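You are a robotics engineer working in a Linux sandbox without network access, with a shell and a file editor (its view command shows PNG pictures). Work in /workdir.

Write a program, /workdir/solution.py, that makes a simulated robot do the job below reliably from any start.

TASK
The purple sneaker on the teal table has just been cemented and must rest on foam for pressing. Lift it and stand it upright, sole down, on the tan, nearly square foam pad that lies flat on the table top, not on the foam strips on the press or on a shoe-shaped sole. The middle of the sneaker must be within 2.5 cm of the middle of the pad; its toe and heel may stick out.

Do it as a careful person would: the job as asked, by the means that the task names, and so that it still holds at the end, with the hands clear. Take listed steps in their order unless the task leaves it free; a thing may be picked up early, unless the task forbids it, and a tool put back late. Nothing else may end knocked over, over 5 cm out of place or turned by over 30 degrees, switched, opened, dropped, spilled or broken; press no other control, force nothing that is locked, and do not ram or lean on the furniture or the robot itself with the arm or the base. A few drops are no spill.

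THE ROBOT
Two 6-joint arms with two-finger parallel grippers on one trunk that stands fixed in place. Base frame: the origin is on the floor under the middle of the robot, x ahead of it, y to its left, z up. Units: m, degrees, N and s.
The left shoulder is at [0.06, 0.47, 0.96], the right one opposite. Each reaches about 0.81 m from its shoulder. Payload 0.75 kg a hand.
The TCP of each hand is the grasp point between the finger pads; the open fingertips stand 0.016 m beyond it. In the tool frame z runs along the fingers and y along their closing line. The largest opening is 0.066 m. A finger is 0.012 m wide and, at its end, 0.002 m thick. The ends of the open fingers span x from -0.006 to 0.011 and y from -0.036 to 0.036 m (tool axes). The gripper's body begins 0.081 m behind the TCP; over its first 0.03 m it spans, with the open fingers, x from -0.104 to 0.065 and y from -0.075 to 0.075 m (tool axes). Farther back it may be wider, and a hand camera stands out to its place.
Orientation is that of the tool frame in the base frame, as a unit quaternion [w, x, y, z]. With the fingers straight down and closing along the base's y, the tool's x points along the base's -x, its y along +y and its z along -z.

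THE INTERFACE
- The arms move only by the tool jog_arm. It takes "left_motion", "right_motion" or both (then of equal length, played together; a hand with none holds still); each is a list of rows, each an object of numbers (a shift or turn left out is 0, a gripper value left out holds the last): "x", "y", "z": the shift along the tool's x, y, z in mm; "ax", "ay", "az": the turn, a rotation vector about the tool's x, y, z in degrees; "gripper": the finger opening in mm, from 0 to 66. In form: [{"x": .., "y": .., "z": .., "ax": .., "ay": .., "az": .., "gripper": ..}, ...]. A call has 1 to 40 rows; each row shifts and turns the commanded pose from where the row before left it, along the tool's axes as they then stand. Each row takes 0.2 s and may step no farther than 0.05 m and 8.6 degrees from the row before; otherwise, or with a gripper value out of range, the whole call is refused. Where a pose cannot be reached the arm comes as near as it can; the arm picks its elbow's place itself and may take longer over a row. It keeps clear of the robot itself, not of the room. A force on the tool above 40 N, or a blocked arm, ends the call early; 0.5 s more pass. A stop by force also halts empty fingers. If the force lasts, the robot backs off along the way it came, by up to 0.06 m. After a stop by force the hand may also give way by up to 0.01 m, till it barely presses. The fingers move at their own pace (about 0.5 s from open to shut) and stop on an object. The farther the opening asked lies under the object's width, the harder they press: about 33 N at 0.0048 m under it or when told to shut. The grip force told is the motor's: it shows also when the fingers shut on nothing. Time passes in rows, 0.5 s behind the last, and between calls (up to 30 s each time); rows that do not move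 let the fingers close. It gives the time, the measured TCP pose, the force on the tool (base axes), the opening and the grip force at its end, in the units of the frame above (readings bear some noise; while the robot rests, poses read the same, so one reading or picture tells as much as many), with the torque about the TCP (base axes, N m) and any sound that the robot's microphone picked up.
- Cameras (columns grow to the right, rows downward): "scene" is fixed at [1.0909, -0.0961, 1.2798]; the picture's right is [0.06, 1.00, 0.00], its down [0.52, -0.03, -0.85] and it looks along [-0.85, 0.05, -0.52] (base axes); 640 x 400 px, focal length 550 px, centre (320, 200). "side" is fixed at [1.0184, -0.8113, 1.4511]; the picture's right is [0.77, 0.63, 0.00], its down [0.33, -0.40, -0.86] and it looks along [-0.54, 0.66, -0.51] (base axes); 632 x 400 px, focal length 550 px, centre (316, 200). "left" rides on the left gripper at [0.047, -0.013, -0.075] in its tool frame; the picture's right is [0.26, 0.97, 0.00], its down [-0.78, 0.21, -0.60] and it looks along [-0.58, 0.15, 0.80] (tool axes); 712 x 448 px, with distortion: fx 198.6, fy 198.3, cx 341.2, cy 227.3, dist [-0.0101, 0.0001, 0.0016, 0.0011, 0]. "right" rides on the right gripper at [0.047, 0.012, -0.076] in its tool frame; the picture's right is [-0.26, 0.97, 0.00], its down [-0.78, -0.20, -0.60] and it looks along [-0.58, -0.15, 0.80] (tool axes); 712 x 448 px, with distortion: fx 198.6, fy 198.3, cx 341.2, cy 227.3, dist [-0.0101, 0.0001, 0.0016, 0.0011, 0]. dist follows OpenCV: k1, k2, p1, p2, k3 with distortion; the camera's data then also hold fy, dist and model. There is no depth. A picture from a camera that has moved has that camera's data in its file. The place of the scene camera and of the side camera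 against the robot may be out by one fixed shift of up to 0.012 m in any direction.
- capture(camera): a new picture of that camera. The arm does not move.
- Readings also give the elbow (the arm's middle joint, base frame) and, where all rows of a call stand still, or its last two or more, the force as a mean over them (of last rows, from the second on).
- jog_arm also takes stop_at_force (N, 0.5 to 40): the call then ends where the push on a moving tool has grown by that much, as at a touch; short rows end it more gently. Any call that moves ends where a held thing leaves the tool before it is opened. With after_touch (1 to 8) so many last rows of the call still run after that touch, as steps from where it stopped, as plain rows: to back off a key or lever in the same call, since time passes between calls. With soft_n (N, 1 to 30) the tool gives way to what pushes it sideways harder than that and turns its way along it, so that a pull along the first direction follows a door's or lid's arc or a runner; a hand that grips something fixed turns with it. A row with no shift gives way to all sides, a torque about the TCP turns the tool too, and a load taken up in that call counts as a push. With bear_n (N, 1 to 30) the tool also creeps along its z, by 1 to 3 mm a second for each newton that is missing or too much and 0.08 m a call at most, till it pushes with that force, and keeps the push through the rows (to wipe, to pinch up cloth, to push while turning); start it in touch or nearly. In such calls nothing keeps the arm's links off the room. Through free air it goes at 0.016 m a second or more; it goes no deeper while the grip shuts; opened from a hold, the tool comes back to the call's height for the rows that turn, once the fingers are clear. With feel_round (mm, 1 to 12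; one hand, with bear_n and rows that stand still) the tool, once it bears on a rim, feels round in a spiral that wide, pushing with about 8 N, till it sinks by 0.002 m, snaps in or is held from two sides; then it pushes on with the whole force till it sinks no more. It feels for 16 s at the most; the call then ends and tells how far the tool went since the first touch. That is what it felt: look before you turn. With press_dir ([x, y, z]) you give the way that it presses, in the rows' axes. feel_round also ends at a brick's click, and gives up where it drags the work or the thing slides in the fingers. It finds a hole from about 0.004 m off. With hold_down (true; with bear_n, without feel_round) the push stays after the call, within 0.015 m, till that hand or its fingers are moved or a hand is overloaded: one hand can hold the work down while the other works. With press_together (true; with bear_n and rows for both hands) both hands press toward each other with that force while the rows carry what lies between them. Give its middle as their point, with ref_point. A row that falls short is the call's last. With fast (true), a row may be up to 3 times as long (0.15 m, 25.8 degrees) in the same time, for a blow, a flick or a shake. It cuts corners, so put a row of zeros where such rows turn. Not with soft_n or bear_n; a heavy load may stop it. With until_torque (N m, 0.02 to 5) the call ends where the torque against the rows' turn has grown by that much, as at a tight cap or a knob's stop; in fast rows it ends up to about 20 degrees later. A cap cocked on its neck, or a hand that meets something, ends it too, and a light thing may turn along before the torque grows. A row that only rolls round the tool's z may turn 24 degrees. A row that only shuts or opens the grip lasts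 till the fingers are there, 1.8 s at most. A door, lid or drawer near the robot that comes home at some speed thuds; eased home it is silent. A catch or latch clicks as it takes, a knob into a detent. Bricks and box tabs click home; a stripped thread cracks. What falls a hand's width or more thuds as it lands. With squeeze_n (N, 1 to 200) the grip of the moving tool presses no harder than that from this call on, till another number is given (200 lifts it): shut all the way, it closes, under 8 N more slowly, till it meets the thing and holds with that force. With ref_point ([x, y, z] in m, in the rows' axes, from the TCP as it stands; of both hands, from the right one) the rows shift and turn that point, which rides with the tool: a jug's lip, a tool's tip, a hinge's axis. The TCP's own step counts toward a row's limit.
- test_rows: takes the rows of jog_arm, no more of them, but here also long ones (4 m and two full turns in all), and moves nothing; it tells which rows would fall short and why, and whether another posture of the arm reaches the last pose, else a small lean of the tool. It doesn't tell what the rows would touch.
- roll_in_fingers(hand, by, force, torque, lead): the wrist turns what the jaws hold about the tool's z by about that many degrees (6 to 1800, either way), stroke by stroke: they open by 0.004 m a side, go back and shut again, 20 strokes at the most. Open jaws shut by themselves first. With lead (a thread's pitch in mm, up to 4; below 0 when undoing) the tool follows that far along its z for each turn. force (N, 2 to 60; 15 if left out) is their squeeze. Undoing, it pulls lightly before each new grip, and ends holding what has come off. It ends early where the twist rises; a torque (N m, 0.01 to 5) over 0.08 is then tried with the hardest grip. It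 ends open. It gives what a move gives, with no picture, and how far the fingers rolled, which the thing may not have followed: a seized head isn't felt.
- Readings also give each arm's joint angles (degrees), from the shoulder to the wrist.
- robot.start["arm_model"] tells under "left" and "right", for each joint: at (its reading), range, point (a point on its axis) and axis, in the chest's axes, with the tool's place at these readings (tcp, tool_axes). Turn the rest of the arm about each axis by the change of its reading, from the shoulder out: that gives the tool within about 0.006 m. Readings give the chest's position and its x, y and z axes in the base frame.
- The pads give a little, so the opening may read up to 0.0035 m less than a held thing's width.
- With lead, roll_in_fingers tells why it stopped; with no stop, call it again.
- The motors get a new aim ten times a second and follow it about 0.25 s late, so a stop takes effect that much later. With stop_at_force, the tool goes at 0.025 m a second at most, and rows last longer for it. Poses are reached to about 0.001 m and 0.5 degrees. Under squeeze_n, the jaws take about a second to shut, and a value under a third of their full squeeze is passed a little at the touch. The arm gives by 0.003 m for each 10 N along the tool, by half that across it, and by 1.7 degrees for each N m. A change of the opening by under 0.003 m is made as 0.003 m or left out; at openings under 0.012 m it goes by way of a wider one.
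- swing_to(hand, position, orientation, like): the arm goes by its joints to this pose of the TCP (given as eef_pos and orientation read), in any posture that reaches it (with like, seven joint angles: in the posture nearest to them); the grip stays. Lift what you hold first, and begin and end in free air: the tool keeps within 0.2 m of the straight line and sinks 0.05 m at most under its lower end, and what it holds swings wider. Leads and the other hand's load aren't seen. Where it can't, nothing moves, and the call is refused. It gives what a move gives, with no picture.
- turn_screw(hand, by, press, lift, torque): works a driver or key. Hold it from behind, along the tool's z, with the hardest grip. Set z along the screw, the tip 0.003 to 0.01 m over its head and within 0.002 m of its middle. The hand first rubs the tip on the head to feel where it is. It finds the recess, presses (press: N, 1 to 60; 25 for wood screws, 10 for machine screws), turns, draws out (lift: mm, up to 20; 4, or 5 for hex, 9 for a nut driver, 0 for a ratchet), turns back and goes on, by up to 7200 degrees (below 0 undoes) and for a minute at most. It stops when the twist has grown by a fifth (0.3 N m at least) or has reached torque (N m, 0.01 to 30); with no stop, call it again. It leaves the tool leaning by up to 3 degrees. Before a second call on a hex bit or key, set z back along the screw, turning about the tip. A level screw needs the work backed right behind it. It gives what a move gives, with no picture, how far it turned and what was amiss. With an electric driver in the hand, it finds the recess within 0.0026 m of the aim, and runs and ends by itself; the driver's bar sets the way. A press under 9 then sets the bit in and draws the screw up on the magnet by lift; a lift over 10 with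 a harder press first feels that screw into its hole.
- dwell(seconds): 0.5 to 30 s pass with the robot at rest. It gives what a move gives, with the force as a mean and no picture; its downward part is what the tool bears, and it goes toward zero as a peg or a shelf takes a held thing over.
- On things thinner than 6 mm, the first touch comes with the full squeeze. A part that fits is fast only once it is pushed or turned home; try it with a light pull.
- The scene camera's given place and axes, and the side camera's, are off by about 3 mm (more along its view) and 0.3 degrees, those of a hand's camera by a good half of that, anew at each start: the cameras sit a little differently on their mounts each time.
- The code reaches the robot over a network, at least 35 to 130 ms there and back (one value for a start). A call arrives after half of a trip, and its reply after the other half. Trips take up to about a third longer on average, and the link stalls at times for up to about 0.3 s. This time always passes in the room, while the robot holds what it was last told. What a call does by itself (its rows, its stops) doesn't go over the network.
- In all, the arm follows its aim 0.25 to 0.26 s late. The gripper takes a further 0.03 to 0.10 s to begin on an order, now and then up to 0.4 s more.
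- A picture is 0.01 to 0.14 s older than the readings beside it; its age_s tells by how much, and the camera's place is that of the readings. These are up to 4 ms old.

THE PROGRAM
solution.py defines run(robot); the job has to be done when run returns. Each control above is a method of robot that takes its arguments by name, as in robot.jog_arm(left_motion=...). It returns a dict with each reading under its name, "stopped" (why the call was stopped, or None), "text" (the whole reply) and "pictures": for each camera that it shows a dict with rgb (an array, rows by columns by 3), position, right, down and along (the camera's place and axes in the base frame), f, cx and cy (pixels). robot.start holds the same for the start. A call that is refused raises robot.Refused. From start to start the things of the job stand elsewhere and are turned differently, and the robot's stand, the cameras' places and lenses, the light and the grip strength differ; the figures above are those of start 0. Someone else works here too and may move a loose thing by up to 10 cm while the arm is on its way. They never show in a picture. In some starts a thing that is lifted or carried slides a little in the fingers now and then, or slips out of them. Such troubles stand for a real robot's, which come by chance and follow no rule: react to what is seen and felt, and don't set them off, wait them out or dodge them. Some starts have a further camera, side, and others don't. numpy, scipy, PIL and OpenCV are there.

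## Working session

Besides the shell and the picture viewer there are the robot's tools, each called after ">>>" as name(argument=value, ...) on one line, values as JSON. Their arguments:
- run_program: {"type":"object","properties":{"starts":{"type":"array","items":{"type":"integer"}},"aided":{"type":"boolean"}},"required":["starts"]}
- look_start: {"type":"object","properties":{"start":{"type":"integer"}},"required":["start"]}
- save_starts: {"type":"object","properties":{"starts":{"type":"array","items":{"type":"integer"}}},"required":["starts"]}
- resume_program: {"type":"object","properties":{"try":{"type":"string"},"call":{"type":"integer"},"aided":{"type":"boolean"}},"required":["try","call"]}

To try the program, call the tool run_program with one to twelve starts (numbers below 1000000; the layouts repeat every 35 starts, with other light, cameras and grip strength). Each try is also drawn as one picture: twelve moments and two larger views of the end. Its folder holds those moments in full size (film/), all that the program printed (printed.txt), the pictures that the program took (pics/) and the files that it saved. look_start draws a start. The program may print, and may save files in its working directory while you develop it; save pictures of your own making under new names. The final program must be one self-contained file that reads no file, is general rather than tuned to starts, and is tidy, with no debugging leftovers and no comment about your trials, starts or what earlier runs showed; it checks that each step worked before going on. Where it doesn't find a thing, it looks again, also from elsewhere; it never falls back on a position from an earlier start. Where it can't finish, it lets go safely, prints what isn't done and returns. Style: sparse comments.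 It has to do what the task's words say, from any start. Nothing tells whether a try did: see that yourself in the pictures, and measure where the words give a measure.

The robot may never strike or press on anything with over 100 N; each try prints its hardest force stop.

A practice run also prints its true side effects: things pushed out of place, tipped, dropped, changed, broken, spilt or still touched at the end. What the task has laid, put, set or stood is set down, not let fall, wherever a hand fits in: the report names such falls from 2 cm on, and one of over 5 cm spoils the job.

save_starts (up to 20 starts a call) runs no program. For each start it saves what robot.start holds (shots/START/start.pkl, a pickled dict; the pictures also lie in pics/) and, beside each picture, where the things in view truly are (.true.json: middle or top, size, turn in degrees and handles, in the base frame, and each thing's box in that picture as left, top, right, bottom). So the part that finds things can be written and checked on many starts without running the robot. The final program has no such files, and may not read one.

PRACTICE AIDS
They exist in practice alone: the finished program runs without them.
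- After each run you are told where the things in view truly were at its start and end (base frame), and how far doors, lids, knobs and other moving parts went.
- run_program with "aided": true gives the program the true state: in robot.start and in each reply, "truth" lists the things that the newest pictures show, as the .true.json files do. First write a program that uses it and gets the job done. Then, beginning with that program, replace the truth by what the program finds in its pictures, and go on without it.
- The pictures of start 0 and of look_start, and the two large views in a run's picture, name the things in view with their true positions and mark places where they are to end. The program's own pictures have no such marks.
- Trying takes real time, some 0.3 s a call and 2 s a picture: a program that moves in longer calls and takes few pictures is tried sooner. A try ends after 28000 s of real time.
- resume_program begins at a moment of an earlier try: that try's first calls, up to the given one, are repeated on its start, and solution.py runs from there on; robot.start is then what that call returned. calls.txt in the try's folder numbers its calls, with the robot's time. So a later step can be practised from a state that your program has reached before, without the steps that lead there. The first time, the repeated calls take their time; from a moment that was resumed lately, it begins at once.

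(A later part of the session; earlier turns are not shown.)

>>> run_program(starts=[45,48,49,50,52,55,56,57,58,60,61,62])

```text
start 45: the program ran to its end; ended at 85 s after 72 calls; force stops 0; side effects: none; picture: runs/015_start45/film.png
truly, at the start (base frame, m): freshly cemented purple sneaker middle [0.287, -0.263, 0.759], turned 90.0 degrees; foam pad middle [0.36, 0.099, 0.716], turned -92.0 degrees; small spray bottle trigger middle [0.525, -0.521, 0.89], turned to -0.0 degrees (shut 0.0, open 20.0); small spray bottle middle [0.535, -0.55, 0.822], turned -70.0 degrees; ink pad middle [0.54, -0.405, 0.718], turned -90.0 degrees; hammer middle [0.515, -0.19, 0.724], turned -92.0 degrees; rubber stamp middle [0.605, -0.285, 0.749], turned -180.0 degrees; sponge middle [0.6, 0.025, 0.726]; plastic cup middle [0.685, -0.435, 0.77], turned 90.0 degrees; lid middle [0.665, -0.58, 0.776], turned 90.0 degrees; lid middle [0.54, -0.72, 0.903], turned -90.0 degrees; tub middle [0.665, -0.58, 0.744], turned 90.0 degrees; black rubber sole middle [0.644, 0.21, 0.714], turned -90.0 degrees; index card middle [0.608, -0.15, 0.711], turned -90.0 degrees; drinking water bottle middle [0.54, -0.72, 0.809], turned -90.0 degrees; plastic cup middle [0.8, -0.435, 0.77], turned 90.0 degrees
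truly, at the end (base frame, m): freshly cemented purple sneaker middle [0.361, 0.097, 0.77], turned 96.0 degrees; foam pad middle [0.36, 0.1, 0.716], turned -92.0 degrees; small spray bottle trigger middle [0.525, -0.521, 0.89], turned to -0.0 degrees (shut 0.0, open 20.0); hammer middle [0.515, -0.19, 0.724], turned -92.0 degrees; ink pad middle [0.54, -0.405, 0.718], turned -90.0 degrees; rubber stamp middle [0.605, -0.285, 0.749], turned -180.0 degrees; tin lid middle [0.58, 0.45, 0.76], turned -100.0 degrees; small spray bottle middle [0.535, -0.55, 0.822], turned -70.0 degrees; cement tin middle [0.58, 0.45, 0.736], turned -100.0 degrees; index card middle [0.608, -0.15, 0.711], turned -90.0 degrees
truly, parts that move: small spray bottle trigger turns from 0 (shut) to 20 (open) degrees: -0 at the start, -0 to -0 on the way, -0 at the end
PLAN right wall 0.028 turned False lean 20 -> [358.8  99.9] yaw 90 final True
PLAN right wall 0.028 turned False lean 20 -> [362.3 102. ] yaw 95 final True
Done: the sneaker stands on the pad, 3 mm from its middle.

start 48: the program ran to its end; ended at 141 s after 124 calls; force stops 0; side effects: none; picture: runs/015_start48/film.png
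truly, at the start (base frame, m): freshly cemented purple sneaker middle [0.319, -0.288, 0.759], turned 90.0 degrees; foam pad middle [0.325, 0.086, 0.716], turned 96.0 degrees; small spray bottle trigger middle [0.525, -0.521, 0.89], turned to -0.0 degrees (shut 0.0, open 20.0); hammer middle [0.515, -0.19, 0.724], turned -92.0 degrees; rubber stamp middle [0.605, -0.285, 0.749], turned -180.0 degrees; ink pad middle [0.54, -0.405, 0.718], turned -90.0 degrees; small spray bottle middle [0.535, -0.55, 0.822], turned -70.0 degrees; sponge middle [0.6, 0.025, 0.726]; plastic cup middle [0.685, -0.435, 0.77], turned 90.0 degrees; index card middle [0.608, -0.15, 0.711], turned -90.0 degrees; black rubber sole middle [0.644, 0.21, 0.714], turned -90.0 degrees; lid middle [0.665, -0.58, 0.776], turned 90.0 degrees; lid middle [0.54, -0.72, 0.903], turned -90.0 degrees; tub middle [0.665, -0.58, 0.744], turned 90.0 degrees; plastic cup middle [0.8, -0.435, 0.77], turned 90.0 degrees
truly, at the end (base frame, m): freshly cemented purple sneaker middle [0.329, 0.084, 0.771], turned 87.0 degrees; foam pad middle [0.325, 0.086, 0.716], turned 96.0 degrees; small spray bottle trigger middle [0.525, -0.521, 0.89], turned to -0.0 degrees (shut 0.0, open 20.0); hammer middle [0.515, -0.19, 0.724], turned -92.0 degrees; ink pad middle [0.54, -0.405, 0.718], turned -90.0 degrees; tin lid middle [0.58, 0.45, 0.76], turned -100.0 degrees; rubber stamp middle [0.605, -0.285, 0.749], turned -180.0 degrees; small spray bottle middle [0.535, -0.55, 0.822], turned -70.0 degrees; cement tin middle [0.58, 0.45, 0.736], turned -100.0 degrees
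truly, parts that move: small spray bottle trigger turns from 0 (shut) to 20 (open) degrees: -0 at the start, -0 to -0 on the way, -0 at the end
PLAN right wall 0.028 turned False lean 11 -> [328.7  88.2] yaw 90 final True
PLAN right wall 0.028 turned False lean 11 -> [330.1  88.6] yaw 90 final True
PLAN right wall 0.028 turned False lean 11 -> [331.7  88.7] yaw 86 final True
Trying again: the sneaker has slid in the fingers
PLAN right wall 0.028 turned False lean 11 -> [332.1  88.8] yaw 92 final True
PLAN right wall 0.028 turned False lean 11 -> [332.3  88.7] yaw 85 final True
Done: the sneaker stands on the pad, 5 mm from its middle.

start 49: the program ran to its end; ended at 258 s after 202 calls; force stops 0; side effects: none; picture: runs/015_start49/film.png
truly, at the start (base frame, m): freshly cemented purple sneaker middle [0.299, -0.195, 0.759], turned 90.0 degrees; foam pad middle [0.332, 0.148, 0.716], turned 178.0 degrees; hammer middle [0.565, -0.19, 0.724], turned -92.0 degrees; small spray bottle trigger middle [0.575, -0.521, 0.89], turned to -0.0 degrees (shut 0.0, open 20.0); ink pad middle [0.59, -0.405, 0.718], turned -90.0 degrees; rubber stamp middle [0.655, -0.285, 0.749], turned -180.0 degrees; sponge middle [0.65, 0.025, 0.726]; index card middle [0.658, -0.15, 0.711], turned -90.0 degrees
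truly, at the end (base frame, m): freshly cemented purple sneaker middle [0.332, 0.144, 0.771], turned 88.0 degrees; foam pad middle [0.332, 0.148, 0.716], turned 178.0 degrees; hammer middle [0.565, -0.19, 0.724], turned -92.0 degrees; small spray bottle trigger middle [0.575, -0.521, 0.89], turned to -0.0 degrees (shut 0.0, open 20.0); rubber stamp middle [0.655, -0.285, 0.749], turned -180.0 degrees; index card middle [0.658, -0.15, 0.711], turned -90.0 degrees; sponge middle [0.65, 0.025, 0.726]; ink pad middle [0.59, -0.405, 0.718], turned -90.0 degrees
truly, parts that move: small spray bottle trigger turns from 0 (shut) to 20 (open) degrees: -0 at the start, -0 to -0 on the way, -0 at the end
PLAN right wall 0.028 turned False lean 20 -> [333.5 143.3] yaw 90 final True
PLAN right wall 0.028 turned False lean 20 -> [334.5 143.9] yaw 88 final True
Trying again: the sneaker has slid in the fingers
PLAN right wall 0.028 turned False lean 20 -> [334.4 144.3] yaw 88 final True
PLAN right wall 0.028 turned False lean 20 -> [335.7 143.3] yaw 85 final True
Trying again: the sneaker has slid in the fingers
PLAN right wall 0.028 turned False lean 20 -> [335.2 143.6] yaw 84 final True
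PLAN right wall 0.028 turned False lean 20 -> [335.2 142.7] yaw 83 final True
Trying again: the sneaker has slid in the fingers
PLAN right wall 0.028 turned False lean 20 -> [335.  143.2] yaw 82 final True
PLAN right wall 0.028 turned False lean 20 -> [335.2 142.2] yaw 88 final True
Done: the sneaker stands on the pad, 6 mm from its middle.

start 50: the program ran to its end; ended at 90 s after 82 calls; force stops 0; side effects: none; picture: runs/015_start50/film.png
truly, at the start (base frame, m): freshly cemented purple sneaker middle [0.342, -0.222, 0.759], turned 90.0 degrees; foam pad middle [0.37, 0.101, 0.716], turned -81.0 degrees; hammer middle [0.465, -0.24, 0.724], turned -92.0 degrees; index card middle [0.558, -0.2, 0.711], turned -90.0 degrees; rubber stamp middle [0.555, -0.335, 0.749], turned -180.0 degrees; sponge middle [0.55, -0.025, 0.726]; black rubber sole middle [0.594, 0.16, 0.714], turned -90.0 degrees; ink pad middle [0.49, -0.455, 0.718], turned -90.0 degrees; small spray bottle trigger middle [0.475, -0.571, 0.89], turned to -0.0 degrees (shut 0.0, open 20.0); tin lid middle [0.53, 0.4, 0.76], turned -100.0 degrees
truly, at the end (base frame, m): freshly cemented purple sneaker middle [0.375, 0.098, 0.771], turned 70.0 degrees; foam pad middle [0.37, 0.101, 0.716], turned -81.0 degrees; hammer middle [0.465, -0.24, 0.724], turned -92.0 degrees; small spray bottle trigger middle [0.475, -0.571, 0.89], turned to -0.0 degrees (shut 0.0, open 20.0); tin lid middle [0.53, 0.4, 0.76], turned -100.0 degrees; rubber stamp middle [0.555, -0.335, 0.749], turned -180.0 degrees; cement tin middle [0.53, 0.4, 0.736], turned -100.0 degrees; ink pad middle [0.49, -0.455, 0.718], turned -90.0 degrees; index card middle [0.558, -0.2, 0.711],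 turned -90.0 degrees; nail brush middle [0.465, 0.505, 0.727], turned 170.0 degrees; black rubber sole middle [0.594, 0.16, 0.714], turned -90.0 degrees
truly, parts that move: small spray bottle trigger turns from 0 (shut) to 20 (open) degrees: -0 at the start, -0 to -0 on the way, -0 at the end
PLAN right wall 0.028 turned False lean 20 -> [372.5  97.7] yaw 90 final True
PLAN right wall -0.033 turned False lean 20 -> [374.9  99.6] yaw 75 final True
PLAN right wall -0.033 turned False lean 20 -> [375.  101.1] yaw 73 final True
Done: the sneaker stands on the pad, 5 mm from its middle.

start 52: the program ran to its end; ended at 199 s after 168 calls; force stops 1, the hardest at 40 N; side effects: none; picture: runs/015_start52/film.png
truly, at the start (base frame, m): freshly cemented purple sneaker middle [0.37, -0.249, 0.759], turned 90.0 degrees; foam pad middle [0.375, 0.091, 0.716], turned 159.0 degrees; sponge middle [0.6, -0.025, 0.726]; small spray bottle trigger middle [0.525, -0.571, 0.89], turned to -0.0 degrees (shut 0.0, open 20.0); hammer middle [0.515, -0.24, 0.724], turned -92.0 degrees; black rubber sole middle [0.644, 0.16, 0.714], turned -90.0 degrees; rubber stamp middle [0.605, -0.335, 0.749], turned -180.0 degrees; ink pad middle [0.54, -0.455, 0.718], turned -90.0 degrees; index card middle [0.608, -0.2, 0.711], turned -90.0 degrees; small spray bottle middle [0.535, -0.6, 0.822], turned -70.0 degrees; plastic cup middle [0.685, -0.485, 0.77], turned 90.0 degrees; brown soleless shoe middle [0.751, 0.17, 0.75], turned -89.0 degrees; tin lid middle [0.58, 0.4, 0.76], turned -100.0 degrees; cement tin middle [0.58, 0.4, 0.736], turned -100.0 degrees
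truly, at the end (base frame, m): freshly cemented purple sneaker middle [0.376, 0.08, 0.771], turned 104.0 degrees; foam pad middle [0.374, 0.092, 0.716], turned 160.0 degrees; hammer middle [0.515, -0.24, 0.724], turned -92.0 degrees; small spray bottle trigger middle [0.525, -0.571, 0.89], turned to -0.0 degrees (shut 0.0, open 20.0); tin lid middle [0.58, 0.4, 0.76], turned -100.0 degrees; rubber stamp middle [0.605, -0.335, 0.749], turned -180.0 degrees; cement tin middle [0.58, 0.4, 0.736], turned -100.0 degrees; ink pad middle [0.54, -0.455, 0.718], turned -90.0 degrees; nail brush middle [0.515, 0.505, 0.727], turned 170.0 degrees; index card middle [0.608, -0.2, 0.711], turned -90.0 degrees
truly, parts that move: small spray bottle trigger turns from 0 (shut) to 20 (open) degrees: -0 at the start, -0 to -0 on the way, -0 at the end
PLAN right wall 0.028 turned False lean 20 -> [379.3  95.5] yaw 90 final True
PLAN right wall 0.028 turned False lean 20 -> [376.6  96.7] yaw 91 final True
PLAN right wall 0.028 turned False lean 20 -> [377.7  95.5] yaw 98 final True
Trying again: the sneaker has slid in the fingers
PLAN right wall 0.028 turned False lean 20 -> [378.2  95.2] yaw 102 final True
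PLAN right wall 0.028 turned False lean 20 -> [377.9  95.8] yaw 100 final True
Trying again: the sneaker has slid in the fingers
PLAN right wall 0.028 turned False lean 20 -> [378.4  95.1] yaw 92 final True
PLAN right wall 0.028 turned False lean 20 -> [378.6  95.1] yaw 93 final True
Done: the sneaker stands on the pad, 12 mm from its middle.

start 55: the program ran to its end; ended at 128 s after 126 calls; force stops 0; side effects: none; picture: runs/015_start55/film.png
truly, at the start (base frame, m): freshly cemented purple sneaker middle [0.277, -0.074, 0.759], turned 90.0 degrees; foam pad middle [0.379, 0.224, 0.716], turned 142.0 degrees; tin lid middle [0.53, 0.45, 0.76], turned -100.0 degrees; cement tin middle [0.53, 0.45, 0.736], turned -100.0 degrees; nail brush middle [0.465, 0.555, 0.727], turned 170.0 degrees; sanding block middle [0.575, 0.555, 0.723], turned 90.0 degrees; black rubber sole middle [0.594, 0.21, 0.714], turned -90.0 degrees; glue brush middle [0.49, 0.677, 0.802], turned 91.0 degrees; brush pot middle [0.49, 0.65, 0.755], turned 90.0 degrees; sponge middle [0.55, 0.025, 0.726]; brown rubber sole middle [0.681, 0.52, 0.714], turned -90.0 degrees; hammer middle [0.465, -0.19, 0.724], turned -92.0 degrees; brown soleless shoe middle [0.701, 0.22, 0.75], turned -89.0 degrees; index card middle [0.558, -0.15, 0.711], turned -90.0 degrees; rubber stamp middle [0.555, -0.285, 0.749], turned -180.0 degrees; cream canvas shoe middle [0.804, 0.54, 0.756], turned -98.0 degrees
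truly, at the end (base frame, m): freshly cemented purple sneaker middle [0.378, 0.216, 0.771], turned 91.0 degrees; foam pad middle [0.379, 0.224, 0.716], turned 142.0 degrees; small spray bottle trigger middle [0.475, -0.521, 0.89], turned to -0.0 degrees (shut 0.0, open 20.0); hammer middle [0.465, -0.19, 0.724], turned -92.0 degrees; rubber stamp middle [0.555, -0.285, 0.749], turned -180.0 degrees; ink pad middle [0.49, -0.405, 0.718], turned -90.0 degrees; tin lid middle [0.53, 0.45, 0.76], turned -100.0 degrees; cement tin middle [0.53, 0.45, 0.736], turned -100.0 degrees; small spray bottle middle [0.485, -0.55, 0.822], turned -70.0 degrees; index card middle [0.558, -0.15, 0.711], turned -90.0 degrees; black rubber sole middle [0.594, 0.21, 0.714], turned -90.0 degrees; nail brush middle [0.465, 0.555, 0.727], turned 170.0 degrees; plastic cup middle [0.635, -0.435, 0.77], turned 90.0 degrees
truly, parts that move: small spray bottle trigger turns from 0 (shut) to 20 (open) degrees: -0 at the start, -0 to -0 on the way, -0 at the end
PLAN right wall -0.033 turned False lean 11 -> [260.  20.] yaw 90 final False
PLAN right wall -0.033 turned False lean 11 -> [260.  20.] yaw 91 final False
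PLAN left wall -0.033 turned True lean 4 -> [377.6 223.8] yaw 88 final True
PLAN left wall -0.033 turned True lean 4 -> [377.2 222.2] yaw 90 final True
Done: the sneaker stands on the pad, 6 mm from its middle.

start 56: the program ran to its end; ended at 145 s after 129 calls; force stops 0; side effects: none; picture: runs/015_start56/film.png
truly, at the start (base frame, m): freshly cemented purple sneaker middle [0.307, -0.27, 0.759], turned 90.0 degrees; foam pad middle [0.371, 0.193, 0.716], turned 93.0 degrees; hammer middle [0.515, -0.19, 0.724], turned -92.0 degrees; small spray bottle trigger middle [0.525, -0.521, 0.89], turned to -0.0 degrees (shut 0.0, open 20.0); rubber stamp middle [0.605, -0.285, 0.749], turned -180.0 degrees; ink pad middle [0.54, -0.405, 0.718], turned -90.0 degrees; sponge middle [0.6, 0.025, 0.726]; index card middle [0.608, -0.15, 0.711], turned -90.0 degrees; small spray bottle middle [0.535, -0.55, 0.822], turned -70.0 degrees; plastic cup middle [0.685, -0.435, 0.77], turned 90.0 degrees; black rubber sole middle [0.644, 0.21, 0.714], turned -90.0 degrees; brown soleless shoe middle [0.751, 0.22, 0.75], turned -89.0 degrees; lid middle [0.665, -0.58, 0.776], turned 90.0 degrees; plastic cup middle [0.8, -0.435, 0.77], turned 90.0 degrees; tub middle [0.665, -0.58, 0.744], turned 90.0 degrees; cement tin middle [0.58, 0.45, 0.736], turned -100.0 degrees
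truly, at the end (base frame, m): freshly cemented purple sneaker middle [0.368, 0.186, 0.771], turned 103.0 degrees; foam pad middle [0.371, 0.193, 0.716], turned 93.0 degrees; small spray bottle trigger middle [0.525, -0.521, 0.89], turned to -0.0 degrees (shut 0.0, open 20.0); hammer middle [0.515, -0.19, 0.724], turned -92.0 degrees; ink pad middle [0.54, -0.405, 0.718], turned -90.0 degrees; rubber stamp middle [0.605, -0.285, 0.749], turned -180.0 degrees; tin lid middle [0.58, 0.45, 0.76], turned -100.0 degrees; small spray bottle middle [0.535, -0.55, 0.822], turned -70.0 degrees; cement tin middle [0.58, 0.45, 0.736], turned -100.0 degrees; index card middle [0.608, -0.15, 0.711], turned -90.0 degrees
truly, parts that move: small spray bottle trigger turns from 0 (shut) to 20 (open) degrees: -0 at the start, -0 to -0 on the way, -0 at the end
PLAN right wall 0.028 turned False lean 11 -> [300.  80.] yaw 90 final False
PLAN right wall 0.028 turned False lean 11 -> [300.  80.] yaw 90 final False
PLAN right wall 0.028 turned False lean 11 -> [300. 100.] yaw 95 final False
PLAN left wall 0.028 turned True lean 4 -> [370.7 199. ] yaw 97 final True
PLAN left wall 0.028 turned True lean 4 -> [368.8 198.1] yaw 101 final True
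Done: the sneaker stands on the pad, 8 mm from its middle.

start 57: the program ran to its end; ended at 115 s after 116 calls; force stops 0; side effects: none; picture: runs/015_start57/film.png
truly, at the start (base frame, m): freshly cemented purple sneaker middle [0.299, -0.09, 0.759], turned 90.0 degrees; foam pad middle [0.286, 0.237, 0.716], turned 6.0 degrees; tin lid middle [0.53, 0.45, 0.76], turned -100.0 degrees; cement tin middle [0.53, 0.45, 0.736], turned -100.0 degrees; nail brush middle [0.465, 0.555, 0.727], turned 170.0 degrees; sanding block middle [0.575, 0.555, 0.723], turned 90.0 degrees; black rubber sole middle [0.594, 0.21, 0.714], turned -90.0 degrees; glue brush middle [0.49, 0.677, 0.802], turned 91.0 degrees; brush pot middle [0.49, 0.65, 0.755], turned 90.0 degrees; brown rubber sole middle [0.681, 0.52, 0.714], turned -90.0 degrees; brown soleless shoe middle [0.701, 0.22, 0.75], turned -89.0 degrees; sponge middle [0.55, 0.025, 0.726]; hammer middle [0.465, -0.19, 0.724], turned -92.0 degrees; index card middle [0.558, -0.15, 0.711], turned -90.0 degrees; rubber stamp middle [0.555, -0.285, 0.749], turned -180.0 degrees
truly, at the end (base frame, m): freshly cemented purple sneaker middle [0.288, 0.243, 0.771], turned 109.0 degrees; foam pad middle [0.286, 0.238, 0.716], turned 5.0 degrees; small spray bottle trigger middle [0.475, -0.521, 0.89], turned to -0.0 degrees (shut 0.0, open 20.0); hammer middle [0.465, -0.19, 0.724], turned -92.0 degrees; ink pad middle [0.49, -0.405, 0.718], turned -90.0 degrees; rubber stamp middle [0.555, -0.285, 0.749], turned -180.0 degrees; tin lid middle [0.53, 0.45, 0.76], turned -100.0 degrees; small spray bottle middle [0.485, -0.55, 0.822], turned -70.0 degrees; cement tin middle [0.53, 0.45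, 0.736], turned -100.0 degrees; index card middle [0.558, -0.15, 0.711], turned -90.0 degrees; black rubber sole middle [0.594, 0.21, 0.714], turned -90.0 degrees; plastic cup middle [0.635, -0.435, 0.77], turned 90.0 degrees; nail brush middle [0.465, 0.555, 0.727], turned 170.0 degrees
truly, parts that move: small spray bottle trigger turns from 0 (shut) to 20 (open) degrees: -0 at the start, -0 to -0 on the way, -0 at the end
PLAN right wall 0.028 turned False lean 11 -> [360.  40.] yaw 45 final False
PLAN right wall 0.028 turned False lean 11 -> [300.  80.] yaw 93 final False
PLAN left wall 0.028 turned True lean 4 -> [285.2 243.6] yaw 105 final True
PLAN left wall 0.028 turned True lean 4 -> [282.4 242.6] yaw 109 final True
Done: the sneaker stands on the pad, 6 mm from its middle.

start 58: the program ran to its end; ended at 137 s after 128 calls; force stops 0; side effects: none; picture: runs/015_start58/film.png
truly, at the start (base frame, m): freshly cemented purple sneaker middle [0.344, -0.338, 0.759], turned 90.0 degrees; foam pad middle [0.299, 0.255, 0.716], turned -171.0 degrees; sponge middle [0.55, -0.025, 0.726]; black rubber sole middle [0.594, 0.16, 0.714], turned -90.0 degrees; hammer middle [0.465, -0.24, 0.724], turned -92.0 degrees; index card middle [0.558, -0.2, 0.711], turned -90.0 degrees; rubber stamp middle [0.555, -0.335, 0.749], turned -180.0 degrees; tin lid middle [0.53, 0.4, 0.76], turned -100.0 degrees; brown soleless shoe middle [0.701, 0.17, 0.75], turned -89.0 degrees; cement tin middle [0.53, 0.4, 0.736], turned -100.0 degrees; ink pad middle [0.49, -0.455, 0.718], turned -90.0 degrees; small spray bottle trigger middle [0.475, -0.571, 0.89], turned to -0.0 degrees (shut 0.0, open 20.0); nail brush middle [0.465, 0.505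, 0.727], turned 170.0 degrees; plastic cup middle [0.635, -0.485, 0.77], turned 90.0 degrees
truly, at the end (base frame, m): freshly cemented purple sneaker middle [0.293, 0.261, 0.771], turned 96.0 degrees; foam pad middle [0.295, 0.26, 0.716], turned -170.0 degrees; hammer middle [0.465, -0.24, 0.724], turned -92.0 degrees; small spray bottle trigger middle [0.475, -0.571, 0.89], turned to -0.0 degrees (shut 0.0, open 20.0); tin lid middle [0.53, 0.4, 0.76], turned -100.0 degrees; rubber stamp middle [0.555, -0.335, 0.749], turned -180.0 degrees; cement tin middle [0.53, 0.4, 0.736], turned -100.0 degrees; ink pad middle [0.49, -0.455, 0.718], turned -90.0 degrees; index card middle [0.558, -0.2, 0.711], turned -90.0 degrees; nail brush middle [0.465, 0.505, 0.727], turned 170.0 degrees; black rubber sole middle [0.594, 0.16, 0.714], turned -90.0 degrees; small spray bottle middle [0.485, -0.6, 0.822], turned -70.0 degrees
truly, parts that move: small spray bottle trigger turns from 0 (shut) to 20 (open) degrees: -0 at the start, -0 to -0 on the way, -0 at the end
PLAN right wall 0.028 turned False lean 11 -> [320.  40.] yaw 45 final False
PLAN right wall 0.028 turned False lean 11 -> [320.  40.] yaw 45 final False
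PLAN right wall 0.028 turned False lean 11 -> [320.  40.] yaw 50 final False
PLAN left wall 0.028 turned True lean 11 -> [291.5 258.9] yaw 91 final True
PLAN left wall 0.028 turned True lean 11 -> [288.6 260.9] yaw 95 final True
Done: the sneaker stands on the pad, 1 mm from its middle.

start 60: the program ran to its end; ended at 131 s after 128 calls; force stops 0; side effects: none; picture: runs/015_start60/film.png
truly, at the start (base frame, m): freshly cemented purple sneaker middle [0.331, -0.196, 0.759], turned 90.0 degrees; foam pad middle [0.369, 0.198, 0.716], turned 65.0 degrees; hammer middle [0.465, -0.19, 0.724], turned -92.0 degrees; index card middle [0.558, -0.15, 0.711], turned -90.0 degrees; rubber stamp middle [0.555, -0.285, 0.749], turned -180.0 degrees; sponge middle [0.55, 0.025, 0.726]; black rubber sole middle [0.594, 0.21, 0.714], turned -90.0 degrees; ink pad middle [0.49, -0.405, 0.718], turned -90.0 degrees; small spray bottle trigger middle [0.475, -0.521, 0.89], turned to -0.0 degrees (shut 0.0, open 20.0); tin lid middle [0.53, 0.45, 0.76], turned -100.0 degrees; brown soleless shoe middle [0.701, 0.22, 0.75], turned -89.0 degrees; plastic cup middle [0.635, -0.435, 0.77], turned 90.0 degrees; cement tin middle [0.53, 0.45, 0.736], turned -100.0 degrees; small spray bottle middle [0.485, -0.55, 0.822], turned -70.0 degrees
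truly, at the end (base frame, m): freshly cemented purple sneaker middle [0.365, 0.2, 0.771], turned 118.0 degrees; foam pad middle [0.368, 0.199, 0.716], turned 65.0 degrees; hammer middle [0.465, -0.19, 0.724], turned -92.0 degrees; small spray bottle trigger middle [0.475, -0.521, 0.89], turned to -0.0 degrees (shut 0.0, open 20.0); rubber stamp middle [0.555, -0.285, 0.749], turned -180.0 degrees; ink pad middle [0.49, -0.405, 0.718], turned -90.0 degrees; index card middle [0.558, -0.15, 0.711], turned -90.0 degrees; tin lid middle [0.53, 0.45, 0.76], turned -100.0 degrees; cement tin middle [0.53, 0.45, 0.736], turned -100.0 degrees; small spray bottle middle [0.485, -0.55, 0.822], turned -70.0 degrees; black rubber sole middle [0.594, 0.21, 0.714], turned -90.0 degrees; plastic cup middle [0.635, -0.435, 0.77], turned 90.0 degrees; sponge middle [0.55, 0.025, 0.726]; nail brush middle [0.465, 0.555, 0.727], turned 170.0 degrees
truly, parts that move: small spray bottle trigger turns from 0 (shut) to 20 (open) degrees: -0 at the start, -0 to -0 on the way, -0 at the end
PLAN right wall 0.028 turned False lean 11 -> [300.  80.] yaw 90 final False
PLAN right wall 0.028 turned False lean 11 -> [300.  20.] yaw 123 final False
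PLAN right wall 0.028 turned False lean 11 -> [280.  80.] yaw 111 final False
PLAN left wall 0.028 turned True lean 4 -> [371.3 197.5] yaw 114 final True
PLAN left wall 0.028 turned True lean 4 -> [370.  197.4] yaw 118 final True
Done: the sneaker stands on the pad, 3 mm from its middle.

start 61: the program ran to its end; ended at 132 s after 129 calls; force stops 0; side effects: none; picture: runs/015_start61/film.png
truly, at the start (base frame, m): freshly cemented purple sneaker middle [0.252, -0.095, 0.759], turned 90.0 degrees; foam pad middle [0.283, 0.29, 0.716], turned -97.0 degrees; sponge middle [0.6, 0.075, 0.726]; hammer middle [0.515, -0.14, 0.724], turned -92.0 degrees; tin lid middle [0.58, 0.5, 0.76], turned -100.0 degrees; cement tin middle [0.58, 0.5, 0.736], turned -100.0 degrees; index card middle [0.608, -0.1, 0.711], turned -90.0 degrees; nail brush middle [0.515, 0.605, 0.727], turned 170.0 degrees; black rubber sole middle [0.644, 0.26, 0.714], turned -90.0 degrees; rubber stamp middle [0.605, -0.235, 0.749], turned -180.0 degrees
truly, at the end (base frame, m): freshly cemented purple sneaker middle [0.279, 0.289, 0.771], turned 92.0 degrees; foam pad middle [0.283, 0.29, 0.716], turned -97.0 degrees; small spray bottle trigger middle [0.525, -0.471, 0.89], turned to -0.0 degrees (shut 0.0, open 20.0); hammer middle [0.515, -0.14, 0.724], turned -92.0 degrees; ink pad middle [0.54, -0.355, 0.718], turned -90.0 degrees; small spray bottle middle [0.535, -0.5, 0.822], turned -70.0 degrees; rubber stamp middle [0.605, -0.235, 0.749], turned -180.0 degrees; tin lid middle [0.58, 0.5, 0.76], turned -100.0 degrees
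truly, parts that move: small spray bottle trigger turns from 0 (shut) to 20 (open) degrees: -0 at the start, -0 to -0 on the way, -0 at the end
PLAN right wall -0.033 turned False lean 11 -> [320.  40.] yaw 90 final False
PLAN right wall -0.033 turned False lean 11 -> [320.  40.] yaw 88 final False
PLAN right wall -0.033 turned False lean 11 -> [320.  40.] yaw 89 final False
PLAN left wall -0.033 turned True lean 4 -> [283.8 296.1] yaw 89 final True
PLAN left wall -0.033 turned True lean 4 -> [283. 296.] yaw 92 final True
Done: the sneaker stands on the pad, 3 mm from its middle.

start 62: the program ran to its end; ended at 121 s after 114 calls; force stops 0; side effects: none; picture: runs/015_start62/film.png
truly, at the start (base frame, m): freshly cemented purple sneaker middle [0.248, -0.126, 0.759], turned 90.0 degrees; foam pad middle [0.309, 0.215, 0.716], turned 138.0 degrees; tin lid middle [0.58, 0.45, 0.76], turned -100.0 degrees; cement tin middle [0.58, 0.45, 0.736], turned -100.0 degrees; nail brush middle [0.515, 0.555, 0.727], turned 170.0 degrees; black rubber sole middle [0.644, 0.21, 0.714], turned -90.0 degrees; sanding block middle [0.625, 0.555, 0.723], turned 90.0 degrees; sponge middle [0.6, 0.025, 0.726]; hammer middle [0.515, -0.19, 0.724], turned -92.0 degrees; brush pot middle [0.54, 0.65, 0.755], turned 90.0 degrees; glue brush middle [0.54, 0.677, 0.802], turned 91.0 degrees; index card middle [0.608, -0.15, 0.711], turned -90.0 degrees; brown soleless shoe middle [0.751, 0.22, 0.75], turned -89.0 degrees; brown rubber sole middle [0.731, 0.52, 0.714], turned -90.0 degrees; rubber stamp middle [0.605, -0.285, 0.749], turned -180.0 degrees
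truly, at the end (base frame, m): freshly cemented purple sneaker middle [0.306, 0.207, 0.771], turned 82.0 degrees; foam pad middle [0.309, 0.215, 0.716], turned 138.0 degrees; small spray bottle trigger middle [0.525, -0.521, 0.89], turned to -0.0 degrees (shut 0.0, open 20.0); hammer middle [0.515, -0.19, 0.724], turned -92.0 degrees; ink pad middle [0.54, -0.405, 0.718], turned -90.0 degrees; rubber stamp middle [0.605, -0.285, 0.749], turned -180.0 degrees; tin lid middle [0.58, 0.45, 0.76], turned -100.0 degrees; small spray bottle middle [0.535, -0.55, 0.822], turned -70.0 degrees; cement tin middle [0.58, 0.45, 0.736], turned -100.0 degrees; index card middle [0.608, -0.15, 0.711], turned -90.0 degrees
truly, parts that move: small spray bottle trigger turns from 0 (shut) to 20 (open) degrees: -0 at the start, -0 to -0 on the way, -0 at the end
PLAN right wall -0.033 turned False lean 11 -> [380.  60.] yaw 60 final False
PLAN right wall -0.033 turned False lean 11 -> [380.  60.] yaw 47 final False
PLAN left wall 0.028 turned True lean 11 -> [307.  223.7] yaw 77 final True
PLAN left wall 0.028 turned True lean 11 -> [306.5 223.2] yaw 82 final True
Done: the sneaker stands on the pad, 8 mm from its middle.
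```

```bash
cd /workdir && export OMP_NUM_THREADS=1 OPENBLAS_NUM_THREADS=1 && python3 dev/sum.py 015; for s in 49 52 48; do echo == $s; grep -E "HELD|PLAN|Try|SET|stopped|force" runs/015_start$s/debug.txt | cut -c1-220; done
```

```text
runs/015_start45 looks 13 unseen 0 maxerr pad -1 sn -1 tilt -1 rise -1 stops 0 short 0 grip 33.0 | [] Done d, 3 mm 
runs/015_start48 looks 22 unseen 0 maxerr pad -1 sn -1 tilt -1 rise -1 stops 1 short 0 grip 33.1 | ['the sneaker has slid in the fi'] Done d, 5 mm 
runs/015_start49 looks 32 unseen 1 maxerr pad -1 sn -1 tilt -1 rise -1 stops 4 short 0 grip 20.2 | ['the sneaker has slid in the fi', 'the sneaker has slid in the fi', 'the sneaker has slid in the fi'] Done d, 6 mm 
runs/015_start50 looks 15 unseen 0 maxerr pad -1 sn -1 tilt -1 rise -1 stops 0 short 0 grip 32.6 | [] Done d, 5 mm 
runs/015_start52 looks 28 unseen 0 maxerr pad -1 sn -1 tilt -1 rise -1 stops 3 short 0 grip 22.8 | ['the sneaker has slid in the fi', 'the sneaker has slid in the fi'] Done , 12 mm 
runs/015_start55 looks 22 unseen 0 maxerr pad -1 sn -1 tilt -1 rise -1 stops 2 short 0 grip 33.0 | [] Done d, 6 mm 
runs/015_start56 looks 23 unseen 0 maxerr pad -1 sn -1 tilt -1 rise -1 stops 0 short 0 grip 25.8 | [] Done d, 8 mm 
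runs/015_start57 looks 20 unseen 0 maxerr pad -1 sn -1 tilt -1 rise -1 stops 1 short 0 grip 32.4 | [] Done d, 6 mm 
runs/015_start58 looks 24 unseen 0 maxerr pad -1 sn -1 tilt -1 rise -1 stops 0 short 0 grip 33.5 | [] Done d, 1 mm 
runs/015_start60 looks 22 unseen 0 maxerr pad -1 sn -1 tilt -1 rise -1 stops 2 short 0 grip 33.3 | [] Done d, 3 mm 
runs/015_start61 looks 23 unseen 0 maxerr pad -1 sn -1 tilt -1 rise -1 stops 1 short 0 grip 33.2 | [] Done d, 3 mm 
runs/015_start62 looks 20 unseen 0 maxerr pad -1 sn -1 tilt -1 rise -1 stops 0 short 0 grip 32.7 | [] Done d, 8 mm 
== 49
     fuse pad True {'scene': 0.57, 'right': 0.66, 'left': 0.54, 'side': 0.39} u 8 [0.9 1.7 0.9 1.3] RESET
     fuse sneaker True {'scene': 0.65, 'right': 0.64, 'left': 0.57, 'side': 0.5} u 5 [3.5 3.7 2.6 1.8] RESET
PLAN right wall 0.028 turned False lean 20 -> [333.5 143.3] yaw 90 final True
  t31.0 right rows 5 {'stop_at_force': 15}  F [-8.1, -7.8, 7.1] w 0.0401 f 0.0  
HELD 3 right grip [-30.9  28.   51.4] toe down -0.5 roll 0.7 sag 0 low 1 w 0.0074 20.2
HELD 4 right grip [-35.5  28.   50.3] toe down 18.4 roll 4.5 sag 44 low 1 w 0.006 19.6
PLAN right wall 0.028 turned False lean 20 -> [334.5 143.9] yaw 88 final True
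Trying again: the sneaker has slid in the fingers
SET DOWN grip [-35.5  28.   50.3]
  t44.9 right rows 4 {'stop_at_force': 15}  F [-1.0, -0.5, 15.7] w 0.0053 f 19.9  
HELD 5 right grip [-32.2  28.   53.6] toe down -1.5 roll 1.9 sag 2 low -3 w 0.0053 19.9
     fuse sneaker True {'scene': 0.63, 'right': 0.6, 'left': 0.62, 'side': 0.5} u 1 [3.3 2.5 3.4 1.5] RESET
PLAN right wall 0.028 turned False lean 20 -> [334.4 144.3] yaw 88 final True
  t84.8 right rows 5 {'stop_at_force': 15}  F [-2.5, -0.3, -3.1] w 0.0401 f 0.2 stopped in row 5 (right hand): the force on the tool changed by as much as was asked; the commanded pose now lies on the row's line, as far 
  t86.4 right rows 1 {'stop_at_force': 22}  F [10.4, 5.9, -10.9] w 0.0401 f 0.0  
HELD 9 right grip [-34.4  28.   52.6] toe down -1.1 roll 0.3 sag 1 low -1 w 0.0065 20.3
HELD 10 right grip [-36.4  28.   49.1] toe down 17.4 roll 3.9 sag 42 low 5 w 0.0055 19.9
PLAN right wall 0.028 turned False lean 20 -> [335.7 143.3] yaw 85 final True
Trying again: the sneaker has slid in the fingers
SET DOWN grip [-36.4  28.   49.1]
  t100.3 right rows 4 {'stop_at_force': 15}  F [-5.5, -3.2, 1.0] w 0.0048 f 19.9 stopped in row 4 (right hand): the force on the tool changed by as much as was asked; the commanded pose now lies on the row's line, as far
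  t102.0 right rows 1 {'stop_at_force': 22}  F [-3.1, -0.6, 28.8] w 0.005 f 19.7  
HELD 11 right grip [-35.   28.   48.6] toe down 1.4 roll 0.6 sag 2 low 1 w 0.005 19.7
     fuse sneaker True {'scene': 0.69, 'right': 0.63, 'left': 0.68, 'side': 0.51} u 2 [4.4 5.1 4.2 1.9] RESET
PLAN right wall 0.028 turned False lean 20 -> [335.2 143.6] yaw 84 final True
  t139.6 right rows 5 {'stop_at_force': 15}  F [-8.5, -7.1, 6.1] w 0.0396 f 0.0  
HELD 15 right grip [-32.3  28.   52.7] toe down -0.1 roll 0.4 sag 0 low 1 w 0.0082 20.0
HELD 16 right grip [-34.5  28.   49.3] toe down 17.4 roll 6.2 sag 42 low 5 w 0.0067 20.0
PLAN right wall 0.028 turned False lean 20 -> [335.2 142.7] yaw 83 final True
Trying again: the sneaker has slid in the fingers
SET DOWN grip [-34.5  28.   49.3]
  t154.1 right rows 4 {'stop_at_force': 15}  F [-4.5, -2.3, -1.6] w 0.0058 f 19.8 stopped in row 4 (right hand): the force on the tool changed by as much as was asked; the commanded pose now lies on the row's line, as fa
  t155.8 right rows 1 {'stop_at_force': 22}  F [-12.4, -6.4, 28.1] w 0.0055 f 19.8  
HELD 17 right grip [-32.5  28.   51.9] toe down 0.1 roll -0.8 sag -1 low -2 w 0.0055 19.8
     fuse sneaker True {'scene': 0.75, 'right': 0.65, 'left': 0.65, 'side': 0.54} u 1 [5.6 4.6 4.2 1.2] RESET
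PLAN right wall 0.028 turned False lean 20 -> [335.  143.2] yaw 82 final True
  t194.0 right rows 5 {'stop_at_force': 15}  F [0.8, -1.0, 6.5] w 0.0401 f 0.1  
HELD 21 right grip [-35.   28.   49.2] toe down 0.4 roll 0.7 sag -0 low 2 w 0.005 19.9
HELD 22 right grip [-33.3  28.   51.8] toe down -0.2 roll 0.7 sag 0 low 41 w 0.0048 20.1
PLAN right wall 0.028 turned False lean 20 -> [335.2 142.2] yaw 88 final True
HELD 23 right grip [-36.2  28.   49.7] toe down -1.1 roll 1.1 sag 1 low 47 w 0.0048 20.1
HELD 24 right grip [-35.4  28.   49.4] toe down -0.6 roll 0.8 sag 1 low 43 w 0.0048 19.9
HELD 25 right grip [-35.7  28.   49.5] toe down -0.2 roll 1.1 sag 1 low 43 w 0.0048 19.8
HELD 26 right grip [-35.9  28.   49.7] toe down -0.2 roll 1.5 sag 0 low 42 w 0.0048 19.8
HELD 27 right grip [-36.9  28.   49.5] toe down 3.0 roll 2.2 sag 4 low 39 w 0.0048 19.8
HELD 28 right grip [-36.1  28.   51.4] toe down 2.6 roll 2.1 sag 3 low 39 w 0.0048 19.2
SET DOWN grip [-36.1  28.   51.4]
  t233.3 right rows 2 {'stop_at_force': 15}  F [0.5, 0.3, 0.2] w 0.0048 f 20.3 stopped in row 2 (right hand): the force on the tool changed by as much as was asked; the commanded pose now lies on the row's line, as far a
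  t234.9 right rows 1 {'stop_at_force': 22}  F [-13.8, -27.2, 3.4] w 0.0048 f 20.1  
HELD 29 right grip [-35.5  28.   49.3] toe down -1.2 roll 1.9 sag 2 low 12 w 0.0048 20.1
     fuse pad False {'right': 0.35} u 0 [] RESET
     fuse sneaker True {'scene': 0.86, 'right': 0.8, 'left': 0.81, 'side': 0.84} u 7 [11.6  8.4 24.6  5.4] RESET
     fuse pad True {'right': 0.56, 'left': 0.38} u 4 [2.5 2. ] RESET
     fuse sneaker True {'scene': 0.86, 'right': 0.67, 'left': 0.82, 'side': 0.63} u 8 [ 5.5 10.4 10.   1.7] RESET
== 52
     fuse pad True {'scene': 0.72, 'right': 0.93, 'left': 0.73, 'side': 0.98} u 5 [1.6 3.9 3.1 1.9] RESET
     fuse sneaker True {'scene': 0.83, 'right': 0.9, 'left': 0.96, 'side': 0.93} u 5 [5.4 4.2 6.  4.4] RESET
PLAN right wall 0.028 turned False lean 20 -> [379.3  95.5] yaw 90 final True
     fuse sneaker True {'scene': 0.72, 'right': 0.99, 'left': 0.83, 'side': 0.78} u 2 [5.6 3.3 7.1 3.3] RESET
PLAN right wall 0.028 turned False lean 20 -> [376.6  96.7] yaw 91 final True
  t41.4 right rows 5 {'stop_at_force': 15}  F [-1.4, -1.7, 6.6] w 0.04 f 0.1  
HELD 5 right grip [-35.1  28.   50.8] toe down -0.0 roll 0.9 sag 0 low -0 w 0.0083 22.8
HELD 6 right grip [-38.   28.   48.3] toe down 13.1 roll 5.5 sag 32 low 16 w 0.0068 23.1
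PLAN right wall 0.028 turned False lean 20 -> [377.7  95.5] yaw 98 final True
Trying again: the sneaker has slid in the fingers
SET DOWN grip [-38.   28.   48.3]
  t52.8 right rows 1 {'stop_at_force': 15}  F [2.6, 0.5, 5.4] w 0.0068 f 22.8  
  t55.6 right rows 3 {'stop_at_force': 15}  F [-2.5, -0.4, 0.2] w 0.0065 f 22.9 stopped in row 3 (right hand): the force on the tool changed by as much as was asked; the commanded pose now lies on the row's line, as far 
  t57.2 right rows 1 {'stop_at_force': 22}  F [-3.6, -2.8, 29.9] w 0.0062 f 22.8  
HELD 7 right grip [-36.2  28.   51.4] toe down -0.2 roll 1.4 sag -0 low -1 w 0.0062 22.8
     fuse sneaker True {'scene': 0.66, 'right': 0.88, 'left': 0.86, 'side': 0.95} u 4 [6.9 4.9 7.7 5.2] RESET
PLAN right wall 0.028 turned False lean 20 -> [378.2  95.2] yaw 102 final True
  t94.5 right rows 5 {'stop_at_force': 15}  F [4.3, 0.2, 6.3] w 0.04 f 0.1  
HELD 11 right grip [-31.8  28.   51.7] toe down 0.1 roll 1.1 sag -0 low 0 w 0.0096 22.7
HELD 12 right grip [-36.5  28.   49.9] toe down 16.1 roll 6.3 sag 39 low 7 w 0.0078 22.8
PLAN right wall 0.028 turned False lean 20 -> [377.9  95.8] yaw 100 final True
Trying again: the sneaker has slid in the fingers
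SET DOWN grip [-36.5  28.   49.9]
  t107.5 right rows 4 {'stop_at_force': 15}  F [-2.6, 0.0, 1.2] w 0.007 f 23.7 stopped in row 4 (right hand): the force on the tool changed by as much as was asked; the commanded pose now lies on the row's line, as far a
  t109.4 right rows 1 {'stop_at_force': 22}  F [-1.9, 0.5, 0.4] w 0.007 f 22.5 stopped in row 1 (right hand): the force on the tool passed its limit at 40 N (the readings are from after the stop); the commanded pose is n
HELD 13 right grip [-34.9  28.   53.5] toe down -0.2 roll 0.9 sag -0 low -2 w 0.007 22.5
     fuse sneaker True {'scene': 0.61, 'right': 0.9, 'left': 0.84, 'side': 0.95} u 3 [5.1 4.1 7.  3.9] RESET
PLAN right wall 0.028 turned False lean 20 -> [378.4  95.1] yaw 92 final True
  t149.5 right rows 5 {'stop_at_force': 15}  F [4.8, -1.1, 5.5] w 0.0398 f 0.1  
HELD 17 right grip [-31.4  28.   51.1] toe down 0.1 roll 0.7 sag -1 low 1 w 0.0091 23.5
HELD 18 right grip [-31.2  28.   52.6] toe down 0.6 roll 1.9 sag -0 low 42 w 0.0083 22.8
PLAN right wall 0.028 turned False lean 20 -> [378.6  95.1] yaw 93 final True
HELD 19 right grip [-33.9  28.   51.9] toe down 0.6 roll 2.1 sag -1 low 44 w 0.0083 23.4
HELD 20 right grip [-34.6  28.   51.5] toe down 1.0 roll 2.3 sag -0 low 43 w 0.0083 22.7
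HELD 21 right grip [-33.9  28.   49.5] toe down 1.3 roll 2.6 sag 0 low 45 w 0.0083 22.9
HELD 22 right grip [-33.6  28.   49.9] toe down 1.6 roll 3.3 sag 0 low 41 w 0.0083 22.8
HELD 23 right grip [-34.5  28.   50.8] toe down 2.5 roll 3.9 sag 2 low 39 w 0.0083 22.8
HELD 24 right grip [-35.4  28.   51.5] toe down 2.6 roll 4.2 sag 3 low 39 w 0.0083 22.4
HELD 25 right grip [-40.   28.   48.5] toe down 14.2 roll 9.4 sag 35 low 12 w 0.0073 23.1
SET DOWN grip [-40.   28.   48.5]
  t186.0 right rows 3 {'stop_at_force': 15}  F [1.9, -1.2, 15.2] w 0.007 f 22.9  
HELD 26 right grip [-37.2  28.   53.2] toe down -1.1 roll 3.1 sag 1 low 9 w 0.007 22.9
     fuse sneaker True {'scene': 0.68, 'right': 0.89, 'left': 0.66, 'side': 0.81} u 9 [ 8.9  9.5 24.3 11.9] RESET
== 48
     fuse pad True {'scene': 0.66, 'right': 0.95, 'left': 0.72, 'side': 0.77} u 4 [1.6 2.4 2.3 3.1] RESET
     fuse sneaker True {'scene': 0.73, 'right': 0.99, 'left': 0.93, 'side': 0.98} u 4 [2.  2.8 9.7 5.5] RESET
PLAN right wall 0.028 turned False lean 11 -> [328.7  88.2] yaw 90 final True
     fuse sneaker True {'scene': 0.59, 'right': 0.84, 'left': 0.88, 'side': 0.81} u 4 [6.5 8.6 4.4] RESET
PLAN right wall 0.028 turned False lean 11 -> [330.1  88.6] yaw 90 final True
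  t41.2 right rows 5 {'stop_at_force': 15}  F [5.4, -1.6, 8.7] w 0.0398 f 0.1  
HELD 5 right grip [-35.3  28.   49.4] toe down -0.5 roll -0.8 sag 1 low 1 w 0.0043 33.1
HELD 6 right grip [-32.9  28.   85. ] toe down 4.5 roll -1.7 sag 6 low 4 w 0.0066 32.6
PLAN right wall 0.028 turned False lean 11 -> [331.7  88.7] yaw 86 final True
Trying again: the sneaker has slid in the fingers
SET DOWN grip [-32.9  28.   85. ]
  t52.8 right rows 1 {'stop_at_force': 15}  F [-0.3, 0.0, 0.9] w 0.0059 f 32.7 stopped in row 1 (right hand): the force on the tool changed by as much as was asked; the commanded pose now lies on the row's line, as far a
  t54.5 right rows 1 {'stop_at_force': 22}  F [-1.3, 1.4, 25.2] w 0.0062 f 32.9  
HELD 7 right grip [-33.3  28.   81.3] toe down -0.9 roll -3.0 sag 2 low 3 w 0.0062 32.9
     fuse sneaker True {'scene': 0.58, 'right': 1.0, 'left': 0.66, 'side': 0.94} u 3 [1.8 3.4 5.5 4.9] RESET
PLAN right wall 0.028 turned False lean 11 -> [332.1  88.8] yaw 92 final True
  t91.0 right rows 5 {'stop_at_force': 15}  F [4.9, -1.6, 9.1] w 0.0398 f 0.0  
HELD 11 right grip [-35.1  28.   51.1] toe down -0.8 roll -0.3 sag 1 low 1 w 0.0043 32.9
HELD 12 right grip [-34.2  28.   52.8] toe down -1.0 roll 0.2 sag 1 low 42 w 0.0043 32.9
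PLAN right wall 0.028 turned False lean 11 -> [332.3  88.7] yaw 85 final True
HELD 13 right grip [-35.8  28.   54.4] toe down 0.4 roll -0.6 sag 0 low 39 w 0.0043 32.7
HELD 14 right grip [-37.2  28.   53.4] toe down 2.6 roll -0.5 sag 3 low 42 w 0.0043 32.5
HELD 15 right grip [-37.3  28.   52.3] toe down 2.6 roll -0.7 sag 2 low 41 w 0.0043 33.0
HELD 16 right grip [-36.6  28.   52.8] toe down 2.4 roll -0.4 sag 3 low 41 w 0.0043 32.3
HELD 17 right grip [-37.7  28.   51.9] toe down 3.4 roll -0.7 sag 5 low 40 w 0.0043 33.0
HELD 18 right grip [-37.5  28.   53.7] toe down 3.2 roll -2.9 sag 4 low 36 w 0.0043 32.9
HELD 19 right grip [-37.5  28.   54.6] toe down 3.7 roll -1.1 sag 5 low 37 w 0.0043 33.0
SET DOWN grip [-37.5  28.   54.6]
  t127.6 right rows 2 {'stop_at_force': 15}  F [6.5, 9.4, 6.3] w 0.0043 f 33.0  
HELD 20 right grip [-37.8  28.   53.2] toe down 1.7 roll 0.7 sag 3 low 12 w 0.0043 33.0
     fuse sneaker True {'scene': 0.72, 'right': 0.84, 'left': 0.79, 'side': 0.87} u 4 [ 4.8 10.5 12.6  7.8] RESET
```

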